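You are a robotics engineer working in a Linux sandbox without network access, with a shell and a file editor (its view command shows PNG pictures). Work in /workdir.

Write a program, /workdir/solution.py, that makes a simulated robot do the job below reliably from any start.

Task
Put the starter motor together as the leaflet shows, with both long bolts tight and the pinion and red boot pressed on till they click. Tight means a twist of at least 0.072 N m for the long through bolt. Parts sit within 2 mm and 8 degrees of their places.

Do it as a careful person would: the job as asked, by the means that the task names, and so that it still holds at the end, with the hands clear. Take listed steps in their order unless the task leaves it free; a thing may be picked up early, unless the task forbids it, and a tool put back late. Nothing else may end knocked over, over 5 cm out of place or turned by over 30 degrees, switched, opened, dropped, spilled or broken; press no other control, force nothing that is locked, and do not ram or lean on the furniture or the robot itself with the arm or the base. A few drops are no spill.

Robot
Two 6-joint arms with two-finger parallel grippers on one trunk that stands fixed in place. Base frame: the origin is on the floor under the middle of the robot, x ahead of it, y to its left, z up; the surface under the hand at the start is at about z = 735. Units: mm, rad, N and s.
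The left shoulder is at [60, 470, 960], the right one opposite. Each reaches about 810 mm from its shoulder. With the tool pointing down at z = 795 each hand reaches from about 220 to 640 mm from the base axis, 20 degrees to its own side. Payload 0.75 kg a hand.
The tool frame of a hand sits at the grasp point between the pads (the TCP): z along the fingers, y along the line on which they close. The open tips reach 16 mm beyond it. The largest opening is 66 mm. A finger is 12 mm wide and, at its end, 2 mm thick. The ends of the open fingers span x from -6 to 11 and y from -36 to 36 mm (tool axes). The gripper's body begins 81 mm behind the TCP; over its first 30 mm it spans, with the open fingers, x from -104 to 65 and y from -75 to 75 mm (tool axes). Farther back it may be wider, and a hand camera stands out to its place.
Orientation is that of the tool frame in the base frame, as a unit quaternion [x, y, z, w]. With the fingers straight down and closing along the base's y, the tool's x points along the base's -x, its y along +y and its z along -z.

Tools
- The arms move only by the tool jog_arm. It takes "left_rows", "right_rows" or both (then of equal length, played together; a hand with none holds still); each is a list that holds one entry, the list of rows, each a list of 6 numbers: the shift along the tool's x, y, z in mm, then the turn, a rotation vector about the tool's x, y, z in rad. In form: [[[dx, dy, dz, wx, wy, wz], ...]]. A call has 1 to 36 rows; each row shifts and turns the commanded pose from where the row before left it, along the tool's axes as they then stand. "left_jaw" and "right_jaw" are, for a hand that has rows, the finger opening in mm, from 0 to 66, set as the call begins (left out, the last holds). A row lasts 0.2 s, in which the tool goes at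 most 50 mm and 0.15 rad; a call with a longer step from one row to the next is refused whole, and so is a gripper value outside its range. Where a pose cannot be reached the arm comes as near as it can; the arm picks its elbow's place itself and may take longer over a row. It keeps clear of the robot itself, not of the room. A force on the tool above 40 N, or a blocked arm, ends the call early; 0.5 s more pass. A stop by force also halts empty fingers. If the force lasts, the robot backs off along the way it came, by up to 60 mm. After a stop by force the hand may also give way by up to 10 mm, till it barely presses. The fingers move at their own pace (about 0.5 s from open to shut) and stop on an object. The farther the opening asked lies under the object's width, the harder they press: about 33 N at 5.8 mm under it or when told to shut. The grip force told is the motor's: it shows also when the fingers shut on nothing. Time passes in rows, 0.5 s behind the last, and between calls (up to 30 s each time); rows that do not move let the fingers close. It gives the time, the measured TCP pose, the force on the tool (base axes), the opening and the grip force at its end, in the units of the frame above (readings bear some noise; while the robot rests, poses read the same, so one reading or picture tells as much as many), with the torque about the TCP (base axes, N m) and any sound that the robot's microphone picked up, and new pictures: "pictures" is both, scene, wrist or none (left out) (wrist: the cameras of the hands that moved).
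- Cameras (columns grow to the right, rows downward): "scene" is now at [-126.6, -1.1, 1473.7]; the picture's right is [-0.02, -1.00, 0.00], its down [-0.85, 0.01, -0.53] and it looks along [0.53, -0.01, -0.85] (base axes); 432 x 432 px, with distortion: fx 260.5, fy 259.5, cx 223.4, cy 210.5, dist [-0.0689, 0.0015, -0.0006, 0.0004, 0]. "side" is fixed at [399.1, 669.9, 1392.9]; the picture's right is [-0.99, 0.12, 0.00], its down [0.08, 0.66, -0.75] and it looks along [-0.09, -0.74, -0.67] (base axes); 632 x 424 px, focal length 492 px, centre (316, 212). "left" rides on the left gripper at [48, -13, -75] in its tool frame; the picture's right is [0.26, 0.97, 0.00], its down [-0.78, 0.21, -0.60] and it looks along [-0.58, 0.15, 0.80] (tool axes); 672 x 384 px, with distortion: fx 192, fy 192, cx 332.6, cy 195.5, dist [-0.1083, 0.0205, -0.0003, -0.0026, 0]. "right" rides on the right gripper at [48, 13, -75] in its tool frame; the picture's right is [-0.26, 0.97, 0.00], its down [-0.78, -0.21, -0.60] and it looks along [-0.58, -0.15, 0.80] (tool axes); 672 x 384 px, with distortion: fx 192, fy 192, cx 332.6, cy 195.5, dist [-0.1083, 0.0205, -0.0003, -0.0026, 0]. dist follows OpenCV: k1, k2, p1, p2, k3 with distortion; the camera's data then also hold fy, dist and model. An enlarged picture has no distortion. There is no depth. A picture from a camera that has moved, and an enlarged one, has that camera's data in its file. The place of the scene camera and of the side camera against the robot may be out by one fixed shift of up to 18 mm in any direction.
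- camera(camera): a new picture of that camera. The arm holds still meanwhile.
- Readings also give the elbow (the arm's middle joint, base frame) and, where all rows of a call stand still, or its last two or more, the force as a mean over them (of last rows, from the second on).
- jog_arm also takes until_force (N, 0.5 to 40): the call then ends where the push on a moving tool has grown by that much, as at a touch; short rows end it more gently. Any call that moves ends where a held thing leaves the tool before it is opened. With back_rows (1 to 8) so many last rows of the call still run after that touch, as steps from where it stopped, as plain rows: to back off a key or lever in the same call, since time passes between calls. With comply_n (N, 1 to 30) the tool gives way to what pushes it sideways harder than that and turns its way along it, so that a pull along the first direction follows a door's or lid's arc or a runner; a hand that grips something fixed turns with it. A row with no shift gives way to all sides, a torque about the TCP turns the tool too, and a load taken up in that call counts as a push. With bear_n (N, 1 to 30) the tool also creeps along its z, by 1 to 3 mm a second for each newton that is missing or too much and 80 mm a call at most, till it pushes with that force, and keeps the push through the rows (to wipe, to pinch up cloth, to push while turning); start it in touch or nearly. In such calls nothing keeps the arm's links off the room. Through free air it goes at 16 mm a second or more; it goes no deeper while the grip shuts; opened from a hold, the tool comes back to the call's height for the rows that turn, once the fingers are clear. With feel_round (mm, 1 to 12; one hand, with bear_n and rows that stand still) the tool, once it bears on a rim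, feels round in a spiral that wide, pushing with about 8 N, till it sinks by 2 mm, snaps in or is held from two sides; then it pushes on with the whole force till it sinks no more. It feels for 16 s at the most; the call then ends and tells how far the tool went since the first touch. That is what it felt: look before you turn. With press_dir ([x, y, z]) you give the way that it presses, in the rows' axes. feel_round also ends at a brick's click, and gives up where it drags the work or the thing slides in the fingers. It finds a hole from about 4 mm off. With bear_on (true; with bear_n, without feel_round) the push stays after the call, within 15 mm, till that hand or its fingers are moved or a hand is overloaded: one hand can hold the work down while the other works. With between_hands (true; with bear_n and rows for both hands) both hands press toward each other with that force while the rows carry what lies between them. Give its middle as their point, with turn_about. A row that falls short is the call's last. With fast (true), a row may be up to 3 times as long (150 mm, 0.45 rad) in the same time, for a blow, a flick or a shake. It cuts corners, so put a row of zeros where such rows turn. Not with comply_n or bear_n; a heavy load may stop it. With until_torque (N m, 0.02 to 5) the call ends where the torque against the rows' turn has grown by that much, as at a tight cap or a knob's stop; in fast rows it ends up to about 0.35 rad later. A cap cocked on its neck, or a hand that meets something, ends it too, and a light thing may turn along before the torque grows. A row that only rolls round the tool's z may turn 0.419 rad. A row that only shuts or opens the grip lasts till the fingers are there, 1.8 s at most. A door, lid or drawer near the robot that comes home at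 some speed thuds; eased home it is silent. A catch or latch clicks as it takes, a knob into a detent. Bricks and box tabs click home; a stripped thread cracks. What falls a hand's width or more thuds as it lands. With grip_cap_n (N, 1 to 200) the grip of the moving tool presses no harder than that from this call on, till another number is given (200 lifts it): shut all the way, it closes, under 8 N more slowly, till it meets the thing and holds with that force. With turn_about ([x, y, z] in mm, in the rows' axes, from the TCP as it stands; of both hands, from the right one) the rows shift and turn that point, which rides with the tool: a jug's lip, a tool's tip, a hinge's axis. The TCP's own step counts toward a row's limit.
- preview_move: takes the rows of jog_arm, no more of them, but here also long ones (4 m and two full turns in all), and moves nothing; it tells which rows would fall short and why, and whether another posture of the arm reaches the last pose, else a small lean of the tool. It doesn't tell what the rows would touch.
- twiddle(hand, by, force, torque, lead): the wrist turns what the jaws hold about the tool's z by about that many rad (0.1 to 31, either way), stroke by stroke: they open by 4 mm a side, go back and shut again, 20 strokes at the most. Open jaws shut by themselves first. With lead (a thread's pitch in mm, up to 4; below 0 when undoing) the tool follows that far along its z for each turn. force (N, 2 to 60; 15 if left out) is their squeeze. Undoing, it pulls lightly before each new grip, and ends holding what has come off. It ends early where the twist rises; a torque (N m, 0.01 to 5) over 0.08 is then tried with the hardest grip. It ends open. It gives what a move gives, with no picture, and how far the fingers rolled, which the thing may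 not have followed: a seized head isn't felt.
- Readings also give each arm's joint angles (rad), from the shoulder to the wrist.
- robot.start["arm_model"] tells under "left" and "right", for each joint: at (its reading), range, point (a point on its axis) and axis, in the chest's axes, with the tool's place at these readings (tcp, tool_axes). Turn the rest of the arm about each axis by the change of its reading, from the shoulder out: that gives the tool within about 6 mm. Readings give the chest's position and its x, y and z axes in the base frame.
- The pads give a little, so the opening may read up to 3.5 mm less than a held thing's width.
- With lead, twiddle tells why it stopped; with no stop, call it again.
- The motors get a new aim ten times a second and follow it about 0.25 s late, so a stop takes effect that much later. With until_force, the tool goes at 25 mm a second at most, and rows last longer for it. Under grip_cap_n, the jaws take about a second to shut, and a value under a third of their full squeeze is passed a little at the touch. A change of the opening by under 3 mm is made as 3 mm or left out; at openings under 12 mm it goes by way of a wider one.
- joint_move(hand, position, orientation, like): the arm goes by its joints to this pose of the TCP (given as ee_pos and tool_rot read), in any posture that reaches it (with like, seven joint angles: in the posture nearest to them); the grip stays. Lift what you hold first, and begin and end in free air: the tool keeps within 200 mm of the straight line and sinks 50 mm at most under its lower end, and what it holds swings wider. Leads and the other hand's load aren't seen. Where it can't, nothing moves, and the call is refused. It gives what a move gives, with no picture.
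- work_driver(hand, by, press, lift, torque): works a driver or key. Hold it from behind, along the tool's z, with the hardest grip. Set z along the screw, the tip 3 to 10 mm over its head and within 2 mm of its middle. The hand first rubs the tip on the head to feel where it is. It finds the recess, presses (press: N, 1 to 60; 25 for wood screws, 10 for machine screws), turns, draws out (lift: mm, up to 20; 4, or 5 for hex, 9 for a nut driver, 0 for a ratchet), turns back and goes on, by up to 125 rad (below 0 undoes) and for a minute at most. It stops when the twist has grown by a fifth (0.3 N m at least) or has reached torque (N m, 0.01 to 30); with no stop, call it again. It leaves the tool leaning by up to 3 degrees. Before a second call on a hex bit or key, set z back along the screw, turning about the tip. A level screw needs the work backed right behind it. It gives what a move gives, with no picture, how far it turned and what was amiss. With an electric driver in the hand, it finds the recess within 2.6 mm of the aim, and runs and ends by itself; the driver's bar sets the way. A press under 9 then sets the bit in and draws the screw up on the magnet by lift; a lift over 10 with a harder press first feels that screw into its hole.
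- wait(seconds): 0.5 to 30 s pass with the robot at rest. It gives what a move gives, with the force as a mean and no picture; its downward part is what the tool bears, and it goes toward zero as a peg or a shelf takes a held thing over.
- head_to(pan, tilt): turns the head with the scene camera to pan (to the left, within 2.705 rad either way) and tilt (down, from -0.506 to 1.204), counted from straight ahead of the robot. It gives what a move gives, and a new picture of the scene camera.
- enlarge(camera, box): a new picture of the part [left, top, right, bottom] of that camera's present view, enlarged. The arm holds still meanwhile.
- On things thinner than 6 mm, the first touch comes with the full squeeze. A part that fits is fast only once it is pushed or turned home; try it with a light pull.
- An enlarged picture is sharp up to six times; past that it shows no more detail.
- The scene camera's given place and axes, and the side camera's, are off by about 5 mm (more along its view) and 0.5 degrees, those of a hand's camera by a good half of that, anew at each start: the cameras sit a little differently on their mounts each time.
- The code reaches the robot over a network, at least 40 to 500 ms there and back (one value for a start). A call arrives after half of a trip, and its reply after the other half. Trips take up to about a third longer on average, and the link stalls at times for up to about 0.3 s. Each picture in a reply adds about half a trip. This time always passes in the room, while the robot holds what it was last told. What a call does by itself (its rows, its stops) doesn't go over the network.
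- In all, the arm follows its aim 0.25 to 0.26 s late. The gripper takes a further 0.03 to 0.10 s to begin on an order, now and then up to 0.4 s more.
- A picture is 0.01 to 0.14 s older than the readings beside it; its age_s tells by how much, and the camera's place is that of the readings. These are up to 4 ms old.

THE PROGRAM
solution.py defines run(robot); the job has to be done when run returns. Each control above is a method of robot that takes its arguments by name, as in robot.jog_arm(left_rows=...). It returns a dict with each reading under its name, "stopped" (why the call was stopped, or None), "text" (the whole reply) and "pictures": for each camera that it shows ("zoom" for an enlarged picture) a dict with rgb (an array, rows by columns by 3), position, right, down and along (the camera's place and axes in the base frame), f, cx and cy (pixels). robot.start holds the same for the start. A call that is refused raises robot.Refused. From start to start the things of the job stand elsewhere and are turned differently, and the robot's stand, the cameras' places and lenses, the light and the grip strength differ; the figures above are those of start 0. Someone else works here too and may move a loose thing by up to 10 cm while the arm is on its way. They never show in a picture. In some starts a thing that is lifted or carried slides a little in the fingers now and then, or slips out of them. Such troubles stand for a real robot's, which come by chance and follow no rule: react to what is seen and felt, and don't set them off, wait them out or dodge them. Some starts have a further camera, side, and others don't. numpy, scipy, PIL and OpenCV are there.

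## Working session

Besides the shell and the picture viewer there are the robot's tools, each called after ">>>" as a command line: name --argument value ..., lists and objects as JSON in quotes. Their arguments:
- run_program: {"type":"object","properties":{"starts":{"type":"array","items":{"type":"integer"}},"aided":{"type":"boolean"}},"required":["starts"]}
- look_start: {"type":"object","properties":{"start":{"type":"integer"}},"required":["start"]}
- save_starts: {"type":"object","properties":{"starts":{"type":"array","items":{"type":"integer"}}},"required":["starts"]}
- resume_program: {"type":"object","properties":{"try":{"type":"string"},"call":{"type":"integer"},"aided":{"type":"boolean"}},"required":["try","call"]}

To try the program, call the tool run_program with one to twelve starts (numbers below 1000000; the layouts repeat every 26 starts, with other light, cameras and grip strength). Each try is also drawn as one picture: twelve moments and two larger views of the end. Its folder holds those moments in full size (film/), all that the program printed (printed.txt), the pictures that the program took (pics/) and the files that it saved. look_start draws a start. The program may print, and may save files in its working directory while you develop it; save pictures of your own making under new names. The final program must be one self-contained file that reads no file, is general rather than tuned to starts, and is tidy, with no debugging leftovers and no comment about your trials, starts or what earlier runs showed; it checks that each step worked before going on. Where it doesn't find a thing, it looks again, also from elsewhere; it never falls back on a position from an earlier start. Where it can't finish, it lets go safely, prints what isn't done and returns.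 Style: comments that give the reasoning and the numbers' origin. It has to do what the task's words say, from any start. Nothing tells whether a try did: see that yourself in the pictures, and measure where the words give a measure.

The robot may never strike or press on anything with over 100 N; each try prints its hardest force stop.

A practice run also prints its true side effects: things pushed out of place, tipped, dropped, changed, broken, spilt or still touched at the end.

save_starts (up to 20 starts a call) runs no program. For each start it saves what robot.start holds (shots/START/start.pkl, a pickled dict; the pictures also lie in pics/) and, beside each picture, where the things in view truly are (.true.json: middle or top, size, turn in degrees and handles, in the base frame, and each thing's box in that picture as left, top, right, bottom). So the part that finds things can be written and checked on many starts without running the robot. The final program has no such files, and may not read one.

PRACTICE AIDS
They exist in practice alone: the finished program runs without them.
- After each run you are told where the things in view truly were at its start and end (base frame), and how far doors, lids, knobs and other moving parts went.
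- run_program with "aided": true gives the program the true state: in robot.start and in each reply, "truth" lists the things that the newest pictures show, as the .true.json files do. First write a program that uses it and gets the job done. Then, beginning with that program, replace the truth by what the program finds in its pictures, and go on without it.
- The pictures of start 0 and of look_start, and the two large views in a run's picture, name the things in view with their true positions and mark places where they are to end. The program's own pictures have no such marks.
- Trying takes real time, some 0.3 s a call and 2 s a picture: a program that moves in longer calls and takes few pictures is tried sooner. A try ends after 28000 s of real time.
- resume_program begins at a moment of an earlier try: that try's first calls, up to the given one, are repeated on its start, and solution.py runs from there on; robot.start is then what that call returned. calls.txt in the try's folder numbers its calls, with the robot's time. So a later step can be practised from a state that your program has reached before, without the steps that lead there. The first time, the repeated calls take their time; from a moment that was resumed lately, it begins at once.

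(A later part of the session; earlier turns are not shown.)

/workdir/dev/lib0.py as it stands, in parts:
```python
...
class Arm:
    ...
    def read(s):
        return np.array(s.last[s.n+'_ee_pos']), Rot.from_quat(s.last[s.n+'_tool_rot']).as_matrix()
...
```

```bash
cd /workdir; cat src/j_plan.py; cat dev/rd.py dev/tr.py
```

```text
# ---------------------------------------------------------------------------
# Choosing a grasp that suits both where a part lies and where it has to go
# ---------------------------------------------------------------------------

LEANS = 0, 6, 12, 18, 24, 30, 36, 42, 45, 48, 51, 54, 57, 66, 78, 90, 102, 114, 123, 129, 135, 141
RELEASE = 5.0  # by how much the fingers open to let go
EXTRA_MOVE = 12  # what it costs to put a part down and take it again


class Grasp(NamedTuple):
    T: np.ndarray  # the tool in the part's frame
    point: np.ndarray  # between the fingertips, in the part's frame
    width: float
    lean: float  # of the fingers from the part's axis, in degrees
    slack: float = 5.0  # the room that each open finger has

    @property
    def opening(self):
        return min(self.width + 2 * self.slack, 66)

    def holds(self, width):
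        """Whether this opening is what the fingers read on the part: the pads give by up to 3.5 mm."""
        return max(self.width - 5, 0.8) < width < self.width + 2

    def cant(self, degrees):
        """Tips the part's far side up, about the place where it is held."""
        return pose(self.point, rot(unit(np.cross(Z, self.point)) * degrees * DEG)) @ pose(-self.point)

    def makeshifts(self):
        """For a tight corner: less open, and a little shallower or to one side."""
        return [self._replace(T=self.T @ pose(shift), slack=2.5)
                for shift in ((0, 0, 0), (0, 0, -1.5), (-3, 0, -0.5), (3, 0, -0.5))]


class Plan(NamedTuple):
    cost: float
    arm: Arm
    grasp: Grasp
    target: np.ndarray  # the part's pose where it is put down


@functools.lru_cache(maxsize=None)
def grasps(kind, grips=None):
    """The fingers lean only about the line on which they close, so that their faces stay flat on the part."""
    found = []
    for point, width, direction in grips or kind.grips:
        if direction in (None, ENDS):
            turns = np.arange(0, 360, 4 if direction is ENDS else 15) * DEG
        else:
            turns = direction + np.array([0, math.pi])
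        for lean in (90,) if direction is ENDS else LEANS:
            for side, turn in itertools.product((-1, 1) if lean else (1,), turns):
                axes = hand_axes(0, 0, side * 90 * DEG) if direction is ENDS else hand_axes(0, side * lean * DEG)
                axes = rot(Z * (turn - 90 * DEG)) @ axes
                # A leaning fingertip has one corner low: it goes that much higher, and a little past the middle.
                tip = point + Z * math.sin(2 * min(lean, 90) * DEG) + axes[:, 2] * [1, 1, 0] * min(3.0, 0.12 * width)
                T = pose(tip, axes) @ pose((-TIP_MIDDLE, 0, -TIP))
                if min(hull.distance(apply(inv(T), kind.cloud)).min() for hull in PALM) > 5:
                    found.append(Grasp(T, np.array(point, float), width, lean))
    return found


def look_alikes(kind, T):
    """The poses that count as T."""
    count = kind.fold if kind.fold in (1, 2) else 24
    return [T @ spin(2 * math.pi * k / count) for k in range(count)]


def nearest_alike(kind, T, wanted):
    """Of the poses that count as T, the one that is turned most nearly as `wanted`."""
    turn = heading(inv(T) @ wanted)
    return T @ spin(turn - wrap(turn, 2 * math.pi / kind.fold) if kind.fold in (1, 2) else turn)


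def approach(T):
    """The way nearest to straight up on which a part stays between the fingers of a tool at T."""
    return unit(Z - T[:3, 1] * T[2, 1])


def leeway(room, T, opening, cloud):
    """The room that the hand has on its way down to T, beyond the least it needs: the
    fingertips are placed to about 1 mm, and the palm swings a good deal more."""
    least = FAR
    for height in (0, 14, 35):
        P = pose(approach(T) * height) @ T
        least = min(least, room.clearance(P, fingers(opening), cloud) - 0.8, room.clearance(P, PALM, cloud) - 5)
        if least < 0:
            break
    return least


class Planner:
    """Plans for one part, while all else stays where it is."""

    def __init__(self, room, arms, part):
        self.room, self.arms, self.part, self.kind = room, arms, part, part.kind
        self.cloud, self.known = room.cloud([part]), {}

    def leeway(self, T, opening):
        key = (T.round(1) + 0).tobytes(), opening
            self.known[key] = leeway(self.room, T, opening, self.cloud)

    def move(self, source, targets, rise=0.0, most_lean=180, cant=0):
        """The easiest way to take the part from source to one of the targets, coming
        down from `rise` above it; None if no one grasp will do."""
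        choices = [g for g in grasps(self.kind) if g.lean <= most_lean]
        picks = source @ np.array([g.T for g in choices])
        places = np.array(targets)[:, None] @ np.array([g.cant(cant) @ g.T for g in choices])
        # The more a hand leans, the less of the part its fingers cover.
        tilts = [np.arccos(np.clip(-T[..., 2, 2], -1, 1)) for T in (picks, places)]
        leaning = sum(np.where(tilt < MOST_TILT, (tilt / (28 * DEG)) ** 2, np.inf) for tilt in tilts)
        costs = np.array([arm.strain(picks) + arm.strain(up(30) @ picks) + 1.5 * arm.strain(places)
                          + 0.5 * arm.strain(up(rise) @ places) + leaning for arm in self.arms])
        if self.kind is BOLT:
            # Fingers that close toward the motor's axis keep it from swinging that way, and the camera sees its foot.
            costs += 5 * (places[..., :3, 0] * unit((places[..., :3, 3] - self.room.bracket.centre) * [1, 1, 0])).sum(-1) ** 2
        # A way of taking hold that has gone wrong is tried again only for want of another.
        for arm, axes in self.part.mishaps:
            costs[self.arms.index(arm)] += 5 * (np.einsum("gij,ij->g", picks[:, :3, :3], axes) > 2.8)
        best = None
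        for index in np.argsort(costs, axis=None):
            a, t, g = np.unravel_index(index, costs.shape)
            cost, grasp = costs[a, t, g], choices[g]
            if not np.isfinite(cost) or (best and cost > best.cost):
                break
            if -6 < self.leeway(picks[g], grasp.opening) < 0:
                cost, grasp = cost + 6, max(grasp.makeshifts(), key=lambda m: min(self.leeway(source @ m.T, m.opening), 1))
            spare = [self.leeway(source @ grasp.T, grasp.opening)]
            if spare[0] >= 0:
                spare.append(self.leeway(targets[t] @ grasp.cant(cant) @ grasp.T, min(grasp.width + RELEASE, 66)))
                cost += sum(max(0, 3 - s) / 2 for s in spare)
                if spare[1] >= 0 and (best is None or cost < best.cost):
                    best = Plan(cost, self.arms[a], grasp, targets[t])
        return best

    def free_spots(self, near):
        """Places on the board, the best first: with room for a leaning hand, in easy reach, and near this place."""
        grid = apply(self.room.board, [(x, y, 0) for x in range(-100, 121, 20) for y in range(-260, 261, 20)])
        cloud = self.cloud[::7]
        space = np.array([(np.linalg.norm((cloud - p)[:, :2], axis=1) - 0.6 * (cloud[:, 2] - BOARD_Z)).min() for p in grid])
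        reach = np.min([np.linalg.norm((grid - arm.shoulder)[:, :2], axis=1) for arm in self.arms], axis=0)
        # The motor will grow tall, and hands will work all round it.
        space = np.minimum(space, np.linalg.norm((grid - self.room.bracket.centre)[:, :2], axis=1) - 90)
        space = np.min([space, *(wall.distance(grid) - 30 for wall in self.room.walls)], axis=0)
        cost = np.maximum(50 + self.kind.radius - space, 0) / 8 + np.maximum(reach - 480, 0) / 30 + np.maximum(340 - reach, 0) / 8
        return grid[np.argsort(cost + np.linalg.norm(grid - near, axis=1) / 100)]

    def set_down(self, source, spot, turns):
        kind = self.kind
        return self.move(source, [pose(spot - Z * apply(R, kind.outline - kind.middle)[:, 2].min()) @ R @ pose(-kind.middle)
                                  for R in turns])

    def detour(self, near, *wish):
        """A first move to a free spot near a place, from which the part can be taken to its
        seat, or failing that be stood up. wish: the arguments of `move` from the targets on."""
        kind, best, spots = self.kind, None, []
        lying = [[R @ spin(k * 90 * DEG) for k in range(4)] for R in rest_poses(kind)[::3] if abs(R[2, 2]) < 0.5]
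        # A long thing is not stood on its end.
        standing = [look_alikes(kind, R) for R in standing_poses(kind)[::2] if kind.height < 2.5 * kind.radius]
        for spot in self.free_spots(near):
            if any(np.linalg.norm(spot - other) < 70 for other in spots):
                continue
            spots.append(spot)
            for turns in standing + lying:
                first = self.set_down(self.part.T, spot, turns)
                if not first or (best and first.cost > best.cost):
                    continue
                second, further = self.move(first.target, *wish), 0
                if not second and standing and first.target[2, 2] < 0.5:
                    second, further = self.set_down(first.target, spot, standing[0]), 2 * EXTRA_MOVE
                if second and (not best or first.cost + second.cost + further < best.cost):
                    best = first._replace(cost=first.cost + second.cost + further)
            if (best and best.cost < 12 * len(spots)) or len(spots) == 6:
                break
        return best

    def nip(self):
        """For a part that no proper grasp reaches: an arm, the opening, a tool pose with the
        part between the fingers, and one over a free spot nearer the robot; or None."""
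        centre, cloud, opening = self.part.centre, self.room.cloud(), min(2 * self.kind.size + 12, 66)

        def over(place, yaw, tilt):
            return pose(place, hand_axes(yaw * DEG, tilt * DEG)) @ pose((-TIP_MIDDLE, 0, -TIP))

        turns = list(itertools.product(range(0, 360, 6), range(0, 58, 3)))
        poses = np.array([over(centre, *turn) for turn in turns])
        costs = np.array([arm.strain(poses) + arm.strain(up(30) @ poses) for arm in self.arms]).ravel()
        for index in np.argsort(costs)[:np.isfinite(costs).sum()]:
            arm, (yaw, tilt) = self.arms[index // len(turns)], turns[index % len(turns)]
            if leeway(self.room, over(centre, yaw, tilt), opening, cloud) < 1.5:
                continue
            for length, aside in itertools.product((60, 35), (0, 30, -30, 60, -60)):
                spot = centre - rot(Z * aside * DEG) @ X * length
                spot[2] += np.diff(self.room.floor(np.array([centre, spot])))[0] + 1
                # The hand rights itself on the way, or its wrist would come straight.
                end = over(spot, yaw, max(tilt - length / 5, 0))
                if np.isfinite(arm.strain(end)) and self.leeway(end, opening) > 1.5 \
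                        and np.linalg.norm((self.cloud - spot)[:, :2], axis=1).min() > self.kind.size + 8:
                    return arm, opening, over(centre, yaw, tilt), end
        return None
"""rd.py RUN START [kinds|all] [pics]: print the notes of a try"""
exec(open('/workdir/dev/sc.py').read())
NAMES={k.name:k for k in KINDS.values()}
def view_of(e): return View(unpack(e['pic']),e['cam'])
def fmt(v):
    if isinstance(v,np.ndarray):
        if len(v)==6: return '[%s|%s]'%(' '.join('%.1f'%x for x in v[:3]),' '.join('%.1f'%x for x in v[3:]/DEG))
        return '[%s]'%' '.join('%.1f'%x for x in v)
    return '%.2f'%v if isinstance(v,float) else str(v)
SKIP={'state','tag','what','kind','n','t','pic','cam','tool','w','hand','world','board','held','T','solids','length'}
def line(e): return '%d %.0fs %s %s '%(e['n'],e['t'],e['what'],(e['kind'] or '').split()[-1][:5] if e['kind'] else '')+' '.join('%s'%fmt(v) if k in('change','off','miss','share','h') else '%s=%s'%(k,fmt(v)) for k,v in e.items() if k not in SKIP)
def picture(e,k=1,crop=None):
    v=view_of(e); hand=(fingers(2*(abs(e['hand'][0,1])-1.65+1.77)),e['tool'])
    if 'T' not in e: im=draw(v,[],k)
    else:
        solids=[Placed(s,T) for n,T in e['solids'] for s in NAMES[n].solids] if 'solids' in e else NAMES[e['kind']].solids
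        im=draw(v,[(solids,e['T'])],k,others=[hand],crop=crop)
    return label(im,'%d %s %.2f'%(e['n'],e['what'],e.get('share',0)))
if __name__=='__main__':
    d=loads(int(sys.argv[1]))[int(sys.argv[2])] if 0 else pickle.load(open(glob.glob('/workdir/runs/%03d_start%s/log.pkl'%(int(sys.argv[1]),sys.argv[2]))[0],'rb'))
    a,b=(map(int,sys.argv[3].split('-')) if len(sys.argv)>3 else (0,1e9)); whats=sys.argv[4].split(',') if len(sys.argv)>4 else []
    ims=[]; low=[]
    for e in d['log']:
        if not a<=e['n']<=b: continue
        if e['tag']=='note' and e['what']=='lower': low.append('%.1f(%.1f,%.1f)'%(e['h'],*e['off'])); continue
        if e['tag']=='call' and e['text'] or e['tag']=='note':
            if low: print('   lower',*low); low=[]
        if e['tag']=='call' and e['text'] and e['name']!='joint_move': print(e['n'],e['name'],e['args'],[l[:110] for l in e['text'].split('\n') if not l.startswith(('left','right','clock','chest','head','stops so'))])
        if e['tag']=='note':
            print(line(e))
            if 'pic' in e and (e['what'] in whats or 'all' in whats): ims.append(picture(e))
    if low: print('   lower',*low)
    if ims: sheet(ims[-12:],2 if len(ims)<5 else 3,scale=1 if len(ims)<5 else .72)
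"""tr.py RUN START a-b [kinds]: calls and truth"""
exec(open('/workdir/dev/rd.py').read().split("if __name__")[0])
d=pickle.load(open(glob.glob('/workdir/runs/%03d_start%s/log.pkl'%(int(sys.argv[1]),sys.argv[2]))[0],'rb'))
a,b=map(int,sys.argv[3].split('-')); kinds=sys.argv[4].split(',') if len(sys.argv)>4 else []
side=sys.argv[5] if len(sys.argv)>5 else 'right'
for e in d['log']:
    if not a<=e['n']<=b: continue
    if e['tag']=='call':
        r=e['reply']; print(e['n'],e['name'],'%.1fs'%r['clock'],r[side+'_ee_pos'],'F',r[side+'_contact_force'],'w',r[side+'_grip_width'],r.get('stopped') or '')
    if e['tag']=='truth': print(e['n'],'   truth',[(t[0],t[1],t[2],t[3]) for t in e['things'] if t[0] in kinds])
```

```bash
cd /workdir; python3 dev/rd.py 63 135 | grep -v "^   lower" | awk '/boot/{f=1} f' | cut -c1-220 | grep -v " motor " | head -90
```

```text
Traceback (most recent call last):
  File "/workdir/dev/rd.py", line 30, in <module>
    print(line(e))
          ~~~~^^^
  File "/workdir/dev/rd.py", line 11, in line
    def line(e): return '%d %.0fs %s %s '%(e['n'],e['t'],e['what'],(e['kind'] or '').split()[-1][:5] if e['kind'] else '')+' '.join('%s'%fmt(v) if k in('change','off','miss','share','h') else '%s=%s'%(k,fmt(v)) for k,v in e.items() if k not in SKIP)
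                                                                                                                           ~~~~~~~~^^^^^^^^^^^^^^^^^^^^^^^^^^^^^^^^^^^^^^^^^^^^^^^^^^^^^^^^^^^^^^^^^^^^^^^^^^^^^^^^^^^^^^^^^^^^^^^^^^^^^^^^^^^^^^^^^^^^^^
  File "/workdir/dev/rd.py", line 11, in <genexpr>
    def line(e): return '%d %.0fs %s %s '%(e['n'],e['t'],e['what'],(e['kind'] or '').split()[-1][:5] if e['kind'] else '')+' '.join('%s'%fmt(v) if k in('change','off','miss','share','h') else '%s=%s'%(k,fmt(v)) for k,v in e.items() if k not in SKIP)
                                                                                                                                                                                                           ~~~^^^
  File "/workdir/dev/rd.py", line 8, in fmt
    return '[%s]'%' '.join('%.1f'%x for x in v)
                  ~~~~~~~~^^^^^^^^^^^^^^^^^^^^^
  File "/workdir/dev/rd.py", line 8, in <genexpr>
    return '[%s]'%' '.join('%.1f'%x for x in v)
                           ~~~~~~^~
TypeError: only length-1 arrays can be converted to Python scalars
```

```bash
cd /workdir; python3 - <<'E'
s=open('dev/rd.py').read()
s=s.replace("""    if isinstance(v,np.ndarray):
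""","""    if isinstance(v,np.ndarray):
        if v.ndim>1: return '<%s>'%(v.shape,)
""")
open('dev/rd.py','w').write(s)
E
python3 dev/rd.py 63 135 | awk '/ boot/{f=1} f' | cut -c1-200 | grep -v " motor " | head -90
```

```text
1233 2118s locate boot 0.63
1233 2118s detour boot cost=14.25 arm=right lean=51
1235 2142s pregrasp boot 0.65
1237 2145s grasp boot [0.2 0.2 -0.4]
1239 2149s shut boot width=12.30
1241 2151s hold boot [1.2 -0.2 1.2|0.4 0.2 -0.0] 0.63
1244 2162s hold boot [-0.0 -0.0 -0.0|-0.3 -0.5 -0.4] 0.59
1254 2183s locate boot 0.71
1254 2183s plan boot cost=0.93 arm=right lean=12
1256 2188s pregrasp boot 0.73
1259 2193s grasp boot [0.3 -0.1 0.2]
1261 2196s shut boot width=12.70
1263 2198s hold boot [0.5 -0.0 0.4|-1.1 0.0 2.8] 0.66
1265 2207s hold boot [-0.2 0.0 0.1|-0.8 -0.3 2.6] 0.63
1269 2212s hold boot [-0.8 -0.1 0.1|0.5 -3.2 0.3] 0.65
1274 2220s settled boot [0.1 0.6 -0.6]
   lower 12.1(1.5,3.3) 10.0(1.7,2.9) 7.6(0.8,1.6) 6.9(1.1,1.6)
1285 2235s inspect boot [0.5 -0.0 -1.6|-0.4 0.7 -0.1] free=[3.3 4.4 8.1|-0.7 1.8 0.0] free_share=0.38 0.35
1285 2235s plan boot cost=4.86 arm=right lean=17.00
1308 2267s touch boot [0.3 1.5 6.3|0.3 -0.3 0.0] F=[1.1 2.3 2.8]
1309 2269s press boot push=14 F=[0.7 3.2 10.5] z=795.69
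1310 2271s press boot push=21 F=[-0.7 2.1 15.0] z=794.80
1311 2273s press boot push=27 F=[1.7 5.8 23.7] z=793.54
1312 2274s press boot push=32 F=[0.3 1.5 0.9] z=761.40
1313 2276s press boot push=36 F=[5.6 7.2 32.1] z=760.13
1314 jog_arm {} ['stopped in row 3 (right hand): the force on the tool passed its limit at 46 N (the readings are from after the']
1314 2277s press boot push=46 F=[-1.5 -4.0 1.0] z=761.21
1316 jog_arm {} ['stopped in row 4 (right hand): the force on the tool passed its limit at 48 N (the readings are from after the']
1316 2279s press boot push=52 F=[-0.1 0.0 4.3] z=760.55
1318 jog_arm {} ['stopped in row 3 (right hand): the force on the tool passed its limit at 56 N (the readings are from after the']
1318 2281s press boot push=58 F=[-0.3 -0.7 2.1] z=760.55
1321 2285s trouble  why=the boot does not click
1323 2289s plan boot cost=4.86 arm=right lean=17.00
1335 2308s touch boot [-0.5 0.2 -1.8|0.2 -0.1 -0.0] F=[1.5 1.7 -1.2]
1336 2309s touch boot [-0.8 -0.2 -4.5|0.0 -0.1 0.0] F=[0.6 -0.4 0.3]
1337 2310s touch boot [-0.5 0.8 -7.8|0.3 -0.3 0.2] F=[3.8 6.5 1.0]
1338 2312s touch boot [-0.2 1.2 -8.3|0.6 -0.3 0.1] F=[2.6 4.5 3.4]
1339 2314s press boot push=14 F=[2.5 3.6 7.7] z=778.87
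1340 2315s press boot push=21 F=[4.3 3.6 12.6] z=777.61
1341 2317s press boot push=27 F=[3.7 4.0 17.7] z=776.27
1342 2319s press boot push=32 F=[3.3 2.1 20.0] z=773.92
1343 2321s press boot push=36 F=[4.5 6.3 24.3] z=772.25
1344 2322s press boot push=46 F=[6.2 8.2 31.8] z=769.60
1345 2324s press boot push=52 F=[6.9 7.4 36.2] z=767.87
1346 jog_arm {} ['stopped in row 3 (right hand): the force on the tool passed its limit at 50 N (the readings are from after the']
1346 2325s press boot push=58 F=[2.3 2.7 0.0] z=760.94
1349 2330s trouble  why=the boot does not click
1351 2334s plan boot cost=4.85 arm=right lean=17.00
1361 2353s touch boot [-0.6 0.0 -0.5|-0.1 0.0 -0.2] F=[0.8 1.5 -1.3]
1362 2354s touch boot [-0.6 -0.2 -3.4|0.2 -0.1 -0.1] F=[1.2 1.7 -0.2]
1363 2355s touch boot [-0.1 0.8 -5.6|0.4 -0.2 -0.1] F=[0.7 1.9 -0.2]
1364 2357s touch boot [-0.1 0.3 -7.0|0.2 -0.1 -0.2] F=[0.0 0.3 0.3]
1365 2358s press boot push=14 F=[4.3 5.5 10.7] z=781.79
1366 2360s press boot push=21 F=[1.7 1.4 8.6] z=773.63
1367 2362s press boot push=27 F=[5.4 6.9 17.1] z=771.26
1368 jog_arm {} ['stopped in row 4 (right hand): the force on the tool passed its limit at 40 N (the readings are from after the']
1368 2363s press boot push=32 F=[-1.2 -0.9 1.3] z=765.91
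1370 2366s press boot push=36 F=[1.2 0.2 31.0] z=765.32
1371 jog_arm {} ['stopped in row 3 (right hand): the force on the tool passed its limit at 44 N (the readings are from after the']
1371 2367s press boot push=46 F=[-1.0 -0.9 3.9] z=765.49
1373 jog_arm {} ['stopped in row 4 (right hand): the force on the tool passed its limit at 43 N (the readings are from after the']
1373 2369s press boot push=52 F=[-1.5 -0.3 3.3] z=765.44
1375 jog_arm {} ['stopped in row 4 (right hand): the force on the tool passed its limit at 45 N (the readings are from after the']
1375 2371s press boot push=58 F=[-0.1 -0.5 3.7] z=765.31
1378 2376s trouble  why=the boot does not click
1380 2379s plan boot cost=4.88 arm=right lean=17.00
1394 2405s touch boot [0.2 -0.0 -2.8|-0.1 -0.1 -0.1] F=[-0.2 -0.5 -0.1]
1395 2407s touch boot [-0.3 0.8 -7.3|0.1 0.2 -0.1] F=[-0.9 -1.9 -0.5]
1396 2408s touch boot [0.4 1.0 -10.0|0.1 -0.1 -0.2] F=[0.2 -0.2 0.3]
1397 2409s touch boot [1.0 1.7 -12.5|0.2 -0.3 0.2] F=[2.0 0.0 -0.1]
1398 2411s press boot push=14 F=[2.7 1.7 6.4] z=776.63
1399 2413s press boot push=21 F=[3.2 2.9 11.9] z=776.03
1400 2415s press boot push=27 F=[2.8 1.6 15.7] z=773.86
1401 2416s press boot push=32 F=[2.5 2.6 19.5] z=771.43
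1402 2418s press boot push=36 F=[5.1 4.9 22.8] z=768.85
1403 2420s press boot push=46 F=[5.1 7.0 32.0] z=765.90
1404 jog_arm {} ['stopped in row 6 (right hand): the force on the tool passed its limit at 40 N (the readings are from after the']
1404 2422s press boot push=52 F=[-0.6 -0.9 2.5] z=764.58
1406 jog_arm {} ['stopped in row 4 (right hand): the force on the tool passed its limit at 52 N (the readings are from after the']
1406 2424s press boot push=58 F=[-0.1 -1.3 3.2] z=760.35
1409 2428s trouble  why=the boot does not click
1411 2432s plan boot cost=5.09 arm=right lean=17.00
1425 2455s touch boot [0.9 2.5 -0.4|0.3 -0.2 -0.1] F=[1.2 1.5 -0.7]
1426 2456s touch boot [-0.3 1.6 -2.8|0.1 -0.1 -0.2] F=[-0.9 -1.0 -0.3]
1427 2458s touch boot [-1.8 -0.4 -5.6|0.1 0.2 -0.0] F=[-0.6 -1.7 -1.2]
1428 2459s touch boot [-0.0 0.1 -7.2|0.1 -0.1 -0.1] F=[-0.7 -0.3 -0.5]
1429 2461s press boot push=14 F=[0.2 0.2 2.9] z=779.12
1430 2463s press boot push=21 F=[2.5 4.6 10.9] z=777.47
1431 2464s press boot push=27 F=[3.2 2.8 14.8] z=774.42
1432 2466s press boot push=32 F=[2.2 3.9 17.6] z=764.67
```

```bash
cd /workdir; python3 dev/tr.py 63 135 1268-1325 boot,terminal_boot,red_boot,end_bracket,bracket right | cut -c1-230 | head -90
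```

```text
1268 jog_arm 2212.2s [381.7, -57.5, 796.3] F [-0.1, 0.2, -0.7] w 14.5 
1269    truth [('bracket', [419.0, -99.0, 756.0], -128.0, 0), ('boot', [387.0, -69.0, 782.0], -168.0, 1)]
1270    truth [('bracket', [419.0, -99.0, 756.0], -128.0, 0), ('boot', [387.0, -69.0, 782.0], -168.0, 1)]
1271 jog_arm 2216.2s [380.8, -57.8, 795.5] F [-1.1, -2.0, -1.1] w 14.5 
1272 jog_arm 2217.6s [381.3, -56.8, 795.2] F [-0.7, -0.2, 0.2] w 14.5 
1273 jog_arm 2219.0s [381.2, -57.6, 794.7] F [0.9, 1.2, -0.6] w 14.5 
1274 jog_arm 2220.4s [380.5, -58.0, 793.3] F [1.6, 1.1, -0.6] w 14.5 
1275 jog_arm 2222.0s [382.5, -54.5, 790.6] F [1.6, 1.7, 1.9] w 14.5 
1276 jog_arm 2223.8s [382.7, -54.8, 788.5] F [-1.8, -2.4, 1.6] w 14.5 
1277 jog_arm 2225.5s [381.8, -56.1, 786.1] F [-1.3, -1.6, 0.0] w 14.5 
1278 jog_arm 2226.9s [382.0, -56.1, 785.4] F [-2.3, -0.5, 6.6] w 14.6 
1279 jog_arm 2228.3s [382.8, -56.8, 785.6] F [-0.4, -1.6, -1.1] w 14.6 
1280 jog_arm 2229.5s [383.0, -56.8, 785.9] F [-2.2, -2.7, 0.1] w 19.7 
1281 jog_arm 2231.5s [383.3, -55.3, 803.9] F [2.3, 4.2, -1.2] w 19.6 
1282 jog_arm 2233.3s [382.9, -53.9, 816.9] F [0.7, 1.7, -0.7] w 19.6 
1283 jog_arm 2234.8s [383.0, -53.9, 817.0] F [0.8, 0.9, -0.3] w 65.6 
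1284    truth [('bracket', [419.0, -99.0, 756.0], -129.0, 0), ('boot', [389.0, -69.0, 772.0], -169.0, 36)]
1285    truth [('bracket', [419.0, -99.0, 756.0], -129.0, 0), ('boot', [389.0, -69.0, 772.0], -169.0, 36)]
1286 jog_arm 2240.3s [385.8, -59.7, 806.5] F [-0.3, -0.9, -0.9] w 0.0 
1287    truth [('bracket', [419.0, -99.0, 756.0], -129.0, 0), ('boot', [389.0, -69.0, 772.0], -169.0, 36)]
1288 jog_arm 2244.3s [385.7, -60.2, 799.3] F [-0.8, -2.6, 0.0] w 0.0 
1289    truth [('bracket', [419.0, -99.0, 756.0], -129.0, 0), ('boot', [389.0, -69.0, 772.0], -169.0, 36)]
1290 jog_arm 2247.8s [385.8, -59.4, 797.3] F [-0.6, -3.7, 2.7] w 0.0 
1291 joint_move 2248.6s [385.6, -59.3, 797.4] F [-1.7, -2.5, -1.2] w 0.0 
1292 jog_arm 2250.0s [386.1, -57.8, 797.3] F [-2.5, -2.9, -0.4] w 0.0 
1293 joint_move 2250.8s [386.0, -57.9, 797.5] F [-1.5, -2.0, 0.4] w 0.0 
1294 jog_arm 2252.2s [386.9, -56.9, 797.0] F [0.9, 0.5, 3.9] w 0.0 
1295 joint_move 2253.0s [386.9, -56.7, 797.1] F [-1.4, -2.5, -1.2] w 0.0 
1296 jog_arm 2254.4s [386.5, -56.9, 797.0] F [3.5, 7.0, 4.5] w 0.0 
1297 joint_move 2255.2s [386.6, -56.8, 797.1] F [-1.9, -2.1, 0.8] w 0.0 
1298 jog_arm 2256.5s [386.4, -57.4, 797.2] F [0.9, 2.9, 2.9] w 0.0 
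1299 joint_move 2257.3s [386.5, -57.3, 797.4] F [-0.3, -2.2, 0.4] w 0.0 
1300 jog_arm 2258.7s [386.1, -57.7, 797.2] F [1.9, 3.7, 5.8] w 0.0 
1301 joint_move 2259.5s [386.2, -57.6, 797.4] F [-2.5, -2.9, 0.8] w 0.0 
1302 jog_arm 2260.9s [386.0, -57.6, 797.3] F [-1.9, -1.7, 1.4] w 0.0 
1303 joint_move 2261.7s [385.7, -57.7, 797.5] F [-1.2, -3.2, -0.3] w 0.0 
1304 jog_arm 2263.1s [386.3, -57.1, 797.2] F [0.6, 2.2, 2.8] w 0.0 
1305 joint_move 2263.8s [386.3, -57.1, 797.3] F [-1.3, -2.7, 0.5] w 0.0 
1306 jog_arm 2265.2s [385.5, -57.5, 797.2] F [-0.6, 1.7, 3.5] w 0.0 
1307 joint_move 2266.0s [385.5, -57.5, 797.4] F [-0.8, -2.1, -0.7] w 0.0 
1308 jog_arm 2267.4s [385.7, -57.9, 797.3] F [1.1, 2.3, 2.8] w 0.0 
1309 jog_arm 2269.2s [385.0, -57.3, 797.0] F [0.7, 3.2, 10.5] w 0.0 
1310 jog_arm 2271.0s [381.4, -55.3, 796.0] F [-0.7, 2.1, 15.0] w 0.0 
1311 jog_arm 2272.8s [378.0, -53.6, 794.7] F [1.7, 5.8, 23.7] w 0.0 
1312 jog_arm 2274.5s [365.1, -65.2, 762.0] F [0.3, 1.5, 0.9] w 0.0 
1313 jog_arm 2276.3s [364.9, -66.1, 760.7] F [5.6, 7.2, 32.1] w 0.0 
1314 jog_arm 2277.3s [362.9, -67.7, 761.8] F [-1.5, -4.0, 1.0] w 0.0 stopped in row 3 (right hand): the force on the tool passed its limit at 46 N (the readings are from after the stop); the commanded pose is now the measured one
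1315 joint_move 2278.1s [363.2, -66.6, 762.4] F [-0.7, -0.5, -0.3] w 0.0 
1316 jog_arm 2279.4s [362.6, -67.3, 761.1] F [-0.1, 0.0, 4.3] w 0.0 stopped in row 4 (right hand): the force on the tool passed its limit at 48 N (the readings are from after the stop); the commanded pose is now the measured one
1317 joint_move 2280.2s [362.6, -67.2, 761.2] F [-0.3, -0.9, 0.2] w 0.0 
1318 jog_arm 2281.3s [362.4, -67.2, 761.1] F [-0.3, -0.7, 2.1] w 0.0 stopped in row 3 (right hand): the force on the tool passed its limit at 56 N (the readings are from after the stop); the commanded pose is now the measured one
1319 joint_move 2282.1s [362.4, -67.1, 761.2] F [-1.3, -0.7, -0.1] w 0.0 
1320 jog_arm 2283.3s [362.4, -67.1, 761.5] F [-1.7, -1.5, -0.5] w 0.0 
1321 jog_arm 2285.3s [362.0, -67.2, 778.6] F [-1.6, -1.8, -0.5] w 0.0 
1322 jog_arm 2286.7s [362.2, -66.7, 779.0] F [-0.4, -1.8, -0.5] w 8.0 
1323 jog_arm 2288.6s [363.0, -64.7, 797.1] F [-1.0, -0.2, -0.3] w 8.0 
1324 jog_arm 2291.1s [385.8, -58.0, 805.9] F [0.4, -0.7, 0.0] w 0.0 
1325    truth [('bracket', [420.0, -100.0, 756.0], -128.0, 0), ('boot', [377.0, -37.0, 753.0], 22.0, 90)]
```

```bash
cd /workdir; for s in 130 131 132 134 136 141 142 144 146; do echo "== $s"; python3 dev/rd.py 63 $s | awk '/ boot/{f=1} f' | grep -E "plan|settled|lower|inspect|touch|press|trouble|jog_arm" | sed -e 's/F=\[[^]]* \([-0-9.]*\)\]/F=\1/' | cut -c1-130 | head -40; done
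```

```text
== 130
1166 2276s plan boot cost=2.87 arm=left lean=18
1177 2295s trouble  why=the boot sits badly in the fingers
1182 2304s trouble  why=the boot sits badly in the fingers
1196 2335s plan boot cost=2.94 arm=left lean=18
1213 2371s settled boot [-0.1 -0.3 1.4]
   lower 13.0(-0.2,-1.1) 11.2(2.5,-1.5) 10.5(2.2,-0.3)
1222 2385s settled boot [-0.4 0.1 -0.0]
   lower 12.2(1.2,-1.8)
1224 2388s trouble  why=the left arm stopped: out of reach
1230 2396s trouble  why=the boot sits badly in the fingers
1245 2430s plan boot cost=2.95 arm=left lean=18
1263 2467s settled boot [0.2 0.4 -1.4]
   lower 7.4(0.5,0.9) 3.0(1.0,-0.8) 1.8(2.0,-1.2) 1.9(1.5,-0.6)
1274 2482s inspect boot [-0.1 0.1 2.6|0.2 -0.2 0.0] free=[-0.1 0.2 2.7|0.2 -0.2 -0.1] free_share=0.68 0.68
1274 2482s plan boot cost=4.98 arm=right lean=17.00
1285 2519s touch boot [0.4 0.6 1.4|0.4 -0.1 -0.1] F=-0.7
1286 2520s touch boot [0.4 -0.3 0.7|0.1 -0.2 0.1] F=0.8
1287 2522s press boot push=14 F=9.1 z=790.58
1288 jog_arm {} ['heard: snap']
1288 2524s press boot push=21 F=17.3 z=789.61
1292 2528s inspect boot [-0.3 -0.1 -0.1|0.3 -0.2 -0.0] free=[-0.3 -0.1 11.6|1.6 -1.3 0.0] free_share=0.61 0.63
== 131
1140 2177s plan boot cost=2.27 arm=right lean=18
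1159 2217s settled boot [0.4 0.3 0.7]
   lower 9.6(-0.0,0.9) 3.0(-0.2,0.4) 0.0(0.7,0.6)
1169 2230s inspect boot [-0.0 -0.4 1.9|-0.2 -1.1 0.0] free=[-0.1 -0.4 2.0|-0.2 -1.2 0.0] free_share=0.70 0.70
1169 2230s plan boot cost=2.88 arm=right lean=12.00
1179 2257s touch boot [1.8 2.1 0.9|0.7 -0.4 0.3] F=2.4
1180 2259s press boot push=14 F=13.6 z=791.37
1181 2261s press boot push=21 F=16.6 z=791.36
1182 jog_arm {} ['heard: snap']
1182 2262s press boot push=27 F=23.8 z=790.33
1188 2278s inspect boot [0.2 -0.4 0.2|0.5 0.9 -0.0] free=[0.4 -0.5 0.3|-0.0 -1.5 -0.1] free_share=0.66 0.65
== 132
1078 2055s plan boot cost=1.70 arm=left lean=12
1100 2096s settled boot [-0.9 -0.0 0.2]
   lower 10.3(-1.5,-0.6) 6.0(-1.3,-1.9) 3.9(-1.5,-2.2) 2.7(-0.7,-2.7) 2.7(-0.9,-2.5)
1112 2113s inspect boot [-0.5 0.4 2.5|-0.1 -0.6 0.1] free=[-0.5 0.4 2.7|-0.2 -0.6 0.8] free_share=0.70 0.71
1112 2113s plan boot cost=5.01 arm=left lean=17.00
1120 2139s touch boot [1.3 -0.6 1.2|-0.1 -0.3 0.1] F=2.1
1121 2140s touch boot [1.6 -1.0 0.8|-0.2 -0.4 -0.2] F=6.7
1122 2142s press boot push=14 F=12.0 z=791.57
1123 2144s press boot push=21 F=18.9 z=791.12
1124 2146s press boot push=27 F=25.2 z=790.93
1125 2147s press boot push=32 F=26.7 z=790.92
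1127 2149s press boot push=36 F=26.6 z=790.83
1129 2151s press boot push=46 F=24.3 z=791.13
1131 2153s press boot push=52 F=22.6 z=791.11
1133 2155s press boot push=58 F=21.9 z=791.17
1136 2160s trouble  why=the boot does not click
1138 2163s plan boot cost=5.00 arm=left lean=17.00
1147 2183s touch boot [0.1 -0.4 0.4|-0.2 -0.2 -0.0] F=0.8
1148 2184s touch boot [-0.0 -0.8 0.2|-0.3 -0.1 -0.1] F=3.5
1149 2186s press boot push=14 F=11.0 z=791.31
1150 2188s press boot push=21 F=19.6 z=790.60
1151 2190s press boot push=27 F=24.8 z=790.51
1152 2191s press boot push=32 F=24.7 z=790.51
1154 2193s press boot push=36 F=22.8 z=790.32
1156 2195s press boot push=46 F=23.8 z=790.50
1158 2197s press boot push=52 F=22.4 z=790.91
1160 2199s press boot push=58 F=19.7 z=790.70
1163 2204s trouble  why=the boot does not click
1165 2207s plan boot cost=2.87 arm=right lean=12.00
1175 2239s touch boot [0.1 0.4 0.8|0.2 -0.2 0.1] F=2.6
1176 2241s press boot push=14 F=13.6 z=790.48
1177 jog_arm {} ['heard: snap']
1177 2243s press boot push=21 F=19.2 z=789.28
1184 2263s inspect boot [0.3 0.3 0.7|-0.4 -0.8 0.1] free=[0.4 0.3 0.7|-0.4 -0.9 0.2] free_share=0.68 0.69
== 134
1232 2558s plan boot cost=2.44 arm=left lean=18
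1252 2594s settled boot [0.5 -0.5 -0.5]
   lower 7.4(-0.0,-0.1) 3.6(1.1,-1.1) 2.4(1.2,-1.7) 2.2(1.3,-2.3)
1263 2609s inspect boot [-0.9 0.1 2.0|-0.7 -1.0 0.3] free=[-1.0 0.3 2.3|-0.8 -1.1 -0.2] free_share=0.71 0.71
1263 2609s plan boot cost=7.01 arm=left lean=17.00
1274 2640s touch boot [1.1 -0.9 0.6|-0.2 -0.2 0.1] F=1.0
1275 2641s touch boot [2.0 -1.3 0.8|-0.2 -0.4 0.2] F=1.7
1276 2643s press boot push=14 F=11.6 z=789.89
1277 2645s press boot push=21 F=17.2 z=789.88
1278 2647s press boot push=27 F=20.8 z=789.49
1279 jog_arm {} ['heard: snap']
1279 2649s press boot push=32 F=27.4 z=789.28
1285 2664s inspect boot [-0.6 -0.4 0.2|-1.1 -0.8 0.0] free=[-0.6 -0.5 0.1|-1.4 -0.8 -0.1] free_share=0.67 0.64
== 136
1294 2354s plan boot cost=4.90 arm=right lean=24
1314 2391s settled boot [-0.5 0.0 1.1]
   lower 14.4(0.4,1.0) 12.8(0.1,2.0) 8.9(0.7,2.5) 7.0(0.6,2.4) 7.0(0.6,2.3)
1325 2406s inspect boot [0.4 0.9 1.7|-0.1 -0.9 -1.5] free=[0.6 1.0 1.5|-0.2 -0.9 1.8] free_share=0.69 0.68
1325 2406s plan boot cost=3.31 arm=left lean=12.00
1337 2440s touch boot [1.3 -2.5 0.8|-0.3 0.0 -0.1] F=1.0
1338 2441s touch boot [1.3 -3.0 0.4|-0.5 -0.5 -0.2] F=5.0
1339 2443s press boot push=14 F=11.4 z=790.09
1340 2445s press boot push=21 F=17.2 z=789.11
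1341 2446s press boot push=27 F=21.9 z=788.51
1342 2448s press boot push=32 F=16.0 z=765.09
1343 2450s press boot push=36 F=31.8 z=764.59
1344 jog_arm {} ['stopped in row 6 (left hand): the force on the tool passed its limit at 40 N (the readings are from after the ']
1344 2452s press boot push=46 F=3.4 z=765.15
1346 jog_arm {} ['stopped in row 4 (left hand): the force on the tool passed its limit at 40 N (the readings are from after the ']
1346 2454s press boot push=52 F=3.0 z=765.17
1348 jog_arm {} ['stopped in row 4 (left hand): the force on the tool passed its limit at 46 N (the readings are from after the ']
1348 2456s press boot push=58 F=2.5 z=761.54
1351 2461s trouble  why=the boot does not click
1353 2464s plan boot cost=5.09 arm=left lean=17.00
1367 2491s touch boot [1.9 -1.9 0.5|-0.5 -0.5 0.1] F=2.5
1368 2493s press boot push=14 F=10.3 z=790.82
1369 2494s press boot push=21 F=19.9 z=790.13
1370 2496s press boot push=27 F=26.0 z=790.03
1371 2498s press boot push=32 F=30.8 z=789.94
1372 2500s press boot push=36 F=36.0 z=789.93
1373 jog_arm {} ['stopped in row 3 (left hand): the force on the tool passed its limit at 45 N (the readings are from after the ']
1373 2501s press boot push=46 F=0.5 z=790.84
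1375 jog_arm {} ['heard: snap', 'stopped in row 5 (left hand): the force on the tool passed its limit at 44 N (the readings are fr
1375 2503s press boot push=52 F=3.8 z=788.28
1380 2508s inspect boot [0.7 0.9 1.7|-0.2 0.7 0.1] free=[0.2 0.9 1.8|-0.1 3.0 -0.0] free_share=0.68 0.67
== 141
1010 1986s plan boot cost=2.03 arm=left lean=12
1029 2026s settled boot [0.3 -0.2 0.1]
   lower 9.4(-0.3,-0.4) 3.5(-0.2,-0.4) 2.7(1.0,-2.7)
1039 2040s inspect boot [-0.3 0.3 1.5|-0.4 -1.1 -0.1] free=[-0.5 0.3 1.8|-0.5 -1.2 -0.1] free_share=0.70 0.70
1039 2040s plan boot cost=3.76 arm=left lean=12.00
1048 2068s touch boot [0.9 -1.6 0.8|-0.4 -0.3 -0.1] F=4.7
1049 2070s press boot push=14 F=12.6 z=790.96
1050 jog_arm {} ['heard: snap']
1050 2072s press boot push=21 F=17.9 z=789.76
1056 2088s inspect boot [0.2 0.2 -0.1|0.2 0.3 0.0] free=[0.3 0.1 -0.0|-0.8 -1.7 0.6] free_share=0.68 0.67
== 142
1139 2046s plan boot cost=6.71 arm=right lean=18
1162 2089s settled boot [0.7 1.8 1.5]
   lower 13.1(0.9,2.2) 10.6(2.3,1.4) 10.0(2.2,1.3)
1172 2104s settled boot [-0.4 0.0 -0.1]
   lower 12.6(1.2,2.9)
1177 2111s settled boot [-0.1 -0.3 -0.0]
   lower 11.9(1.1,1.1) 11.3(1.7,1.3)
1187 2125s settled boot [-0.1 1.0 0.5]
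   lower 10.7(0.3,0.1) 10.1(1.7,1.3)
1194 2134s settled boot [0.1 -0.0 -0.7]
   lower 11.7(1.8,3.9)
1199 2141s settled boot [-0.4 0.4 0.7]
   lower 12.0(1.2,0.7) 10.7(2.2,0.4) 11.0(2.1,0.6)
1211 2157s settled boot [0.3 -0.6 -1.4]
   lower 11.1(1.6,-0.2) 11.5(2.5,2.0)
1218 2167s settled boot [0.4 0.4 0.8]
   lower 9.5(0.8,-0.1) 9.0(1.1,1.2)
1226 2176s inspect boot [-1.0 0.5 3.0|0.1 0.1 0.0] free=[-1.2 1.3 3.1|3.6 0.6 0.2] free_share=0.76 0.75
1226 2176s plan boot cost=6.97 arm=left lean=17.00
1235 2211s touch boot [0.7 -0.5 1.1|-0.1 -0.3 0.0] F=3.1
1236 2213s press boot push=14 F=12.8 z=790.76
1237 jog_arm {} ['heard: snap']
1237 2214s press boot push=21 F=16.7 z=789.65
1243 2230s inspect boot [0.2 0.1 0.2|0.4 0.8 -0.1] free=[0.3 0.1 0.0|0.4 1.0 -0.1] free_share=0.67 0.67
== 144
1224 2134s trouble  why=the boot is not where it was
1280 2276s plan boot cost=1.71 arm=right lean=18
1302 2318s settled boot [0.4 -0.3 0.7]
   lower 12.5(0.7,1.3) 6.6(0.4,0.6) 4.8(0.8,1.5) 2.6(0.7,2.2) 0.7(0.4,2.3)
1314 2334s inspect boot [-0.6 -1.2 2.1|0.6 -1.4 0.1] free=[-0.7 -1.2 2.4|0.5 -1.5 -0.2] free_share=0.69 0.69
1314 2334s plan boot cost=2.84 arm=right lean=12.00
1330 jog_arm {} ['stopped in row 9 (right hand): the force on the tool passed its limit at 40 N (the readings are from after the']
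1330 2376s trouble  why=the right arm stopped: stopped in row 9 (right hand): the force on the tool passed its limit at 40 N (the 
1333 2380s plan boot cost=4.89 arm=right lean=17.00
1341 2398s touch boot [0.6 0.9 1.2|0.1 -0.3 0.0] F=2.9
1342 2400s press boot push=14 F=9.1 z=791.15
1343 2401s press boot push=21 F=18.8 z=790.84
1344 jog_arm {} ['heard: snap']
1344 2403s press boot push=27 F=25.4 z=790.21
1351 2421s inspect boot [-0.5 -1.2 0.4|0.1 -1.6 0.0] free=[-0.6 -1.1 0.6|-0.1 -1.8 -1.8] free_share=0.68 0.67
== 146
1111 2048s plan boot cost=5.10 arm=left lean=18
1131 2090s settled boot [-0.3 0.0 0.3]
   lower 8.2(-1.0,-0.3) 3.9(-0.2,-2.0)
1134 jog_arm {} ['heard: snap']
   lower 2.3(0.1,-3.1) 2.1(0.4,-3.4)
1142 2105s inspect boot [-0.1 0.6 0.9|-0.8 -0.6 -0.2] free=[-0.1 0.6 1.1|-0.9 -0.7 0.0] free_share=0.71 0.71
1144 2105s inspect boot [0.0 0.5 0.7|-0.7 -0.9 -0.1] free=[-0.0 0.5 0.8|-0.7 -1.0 -0.1] free_share=0.70 0.70
```

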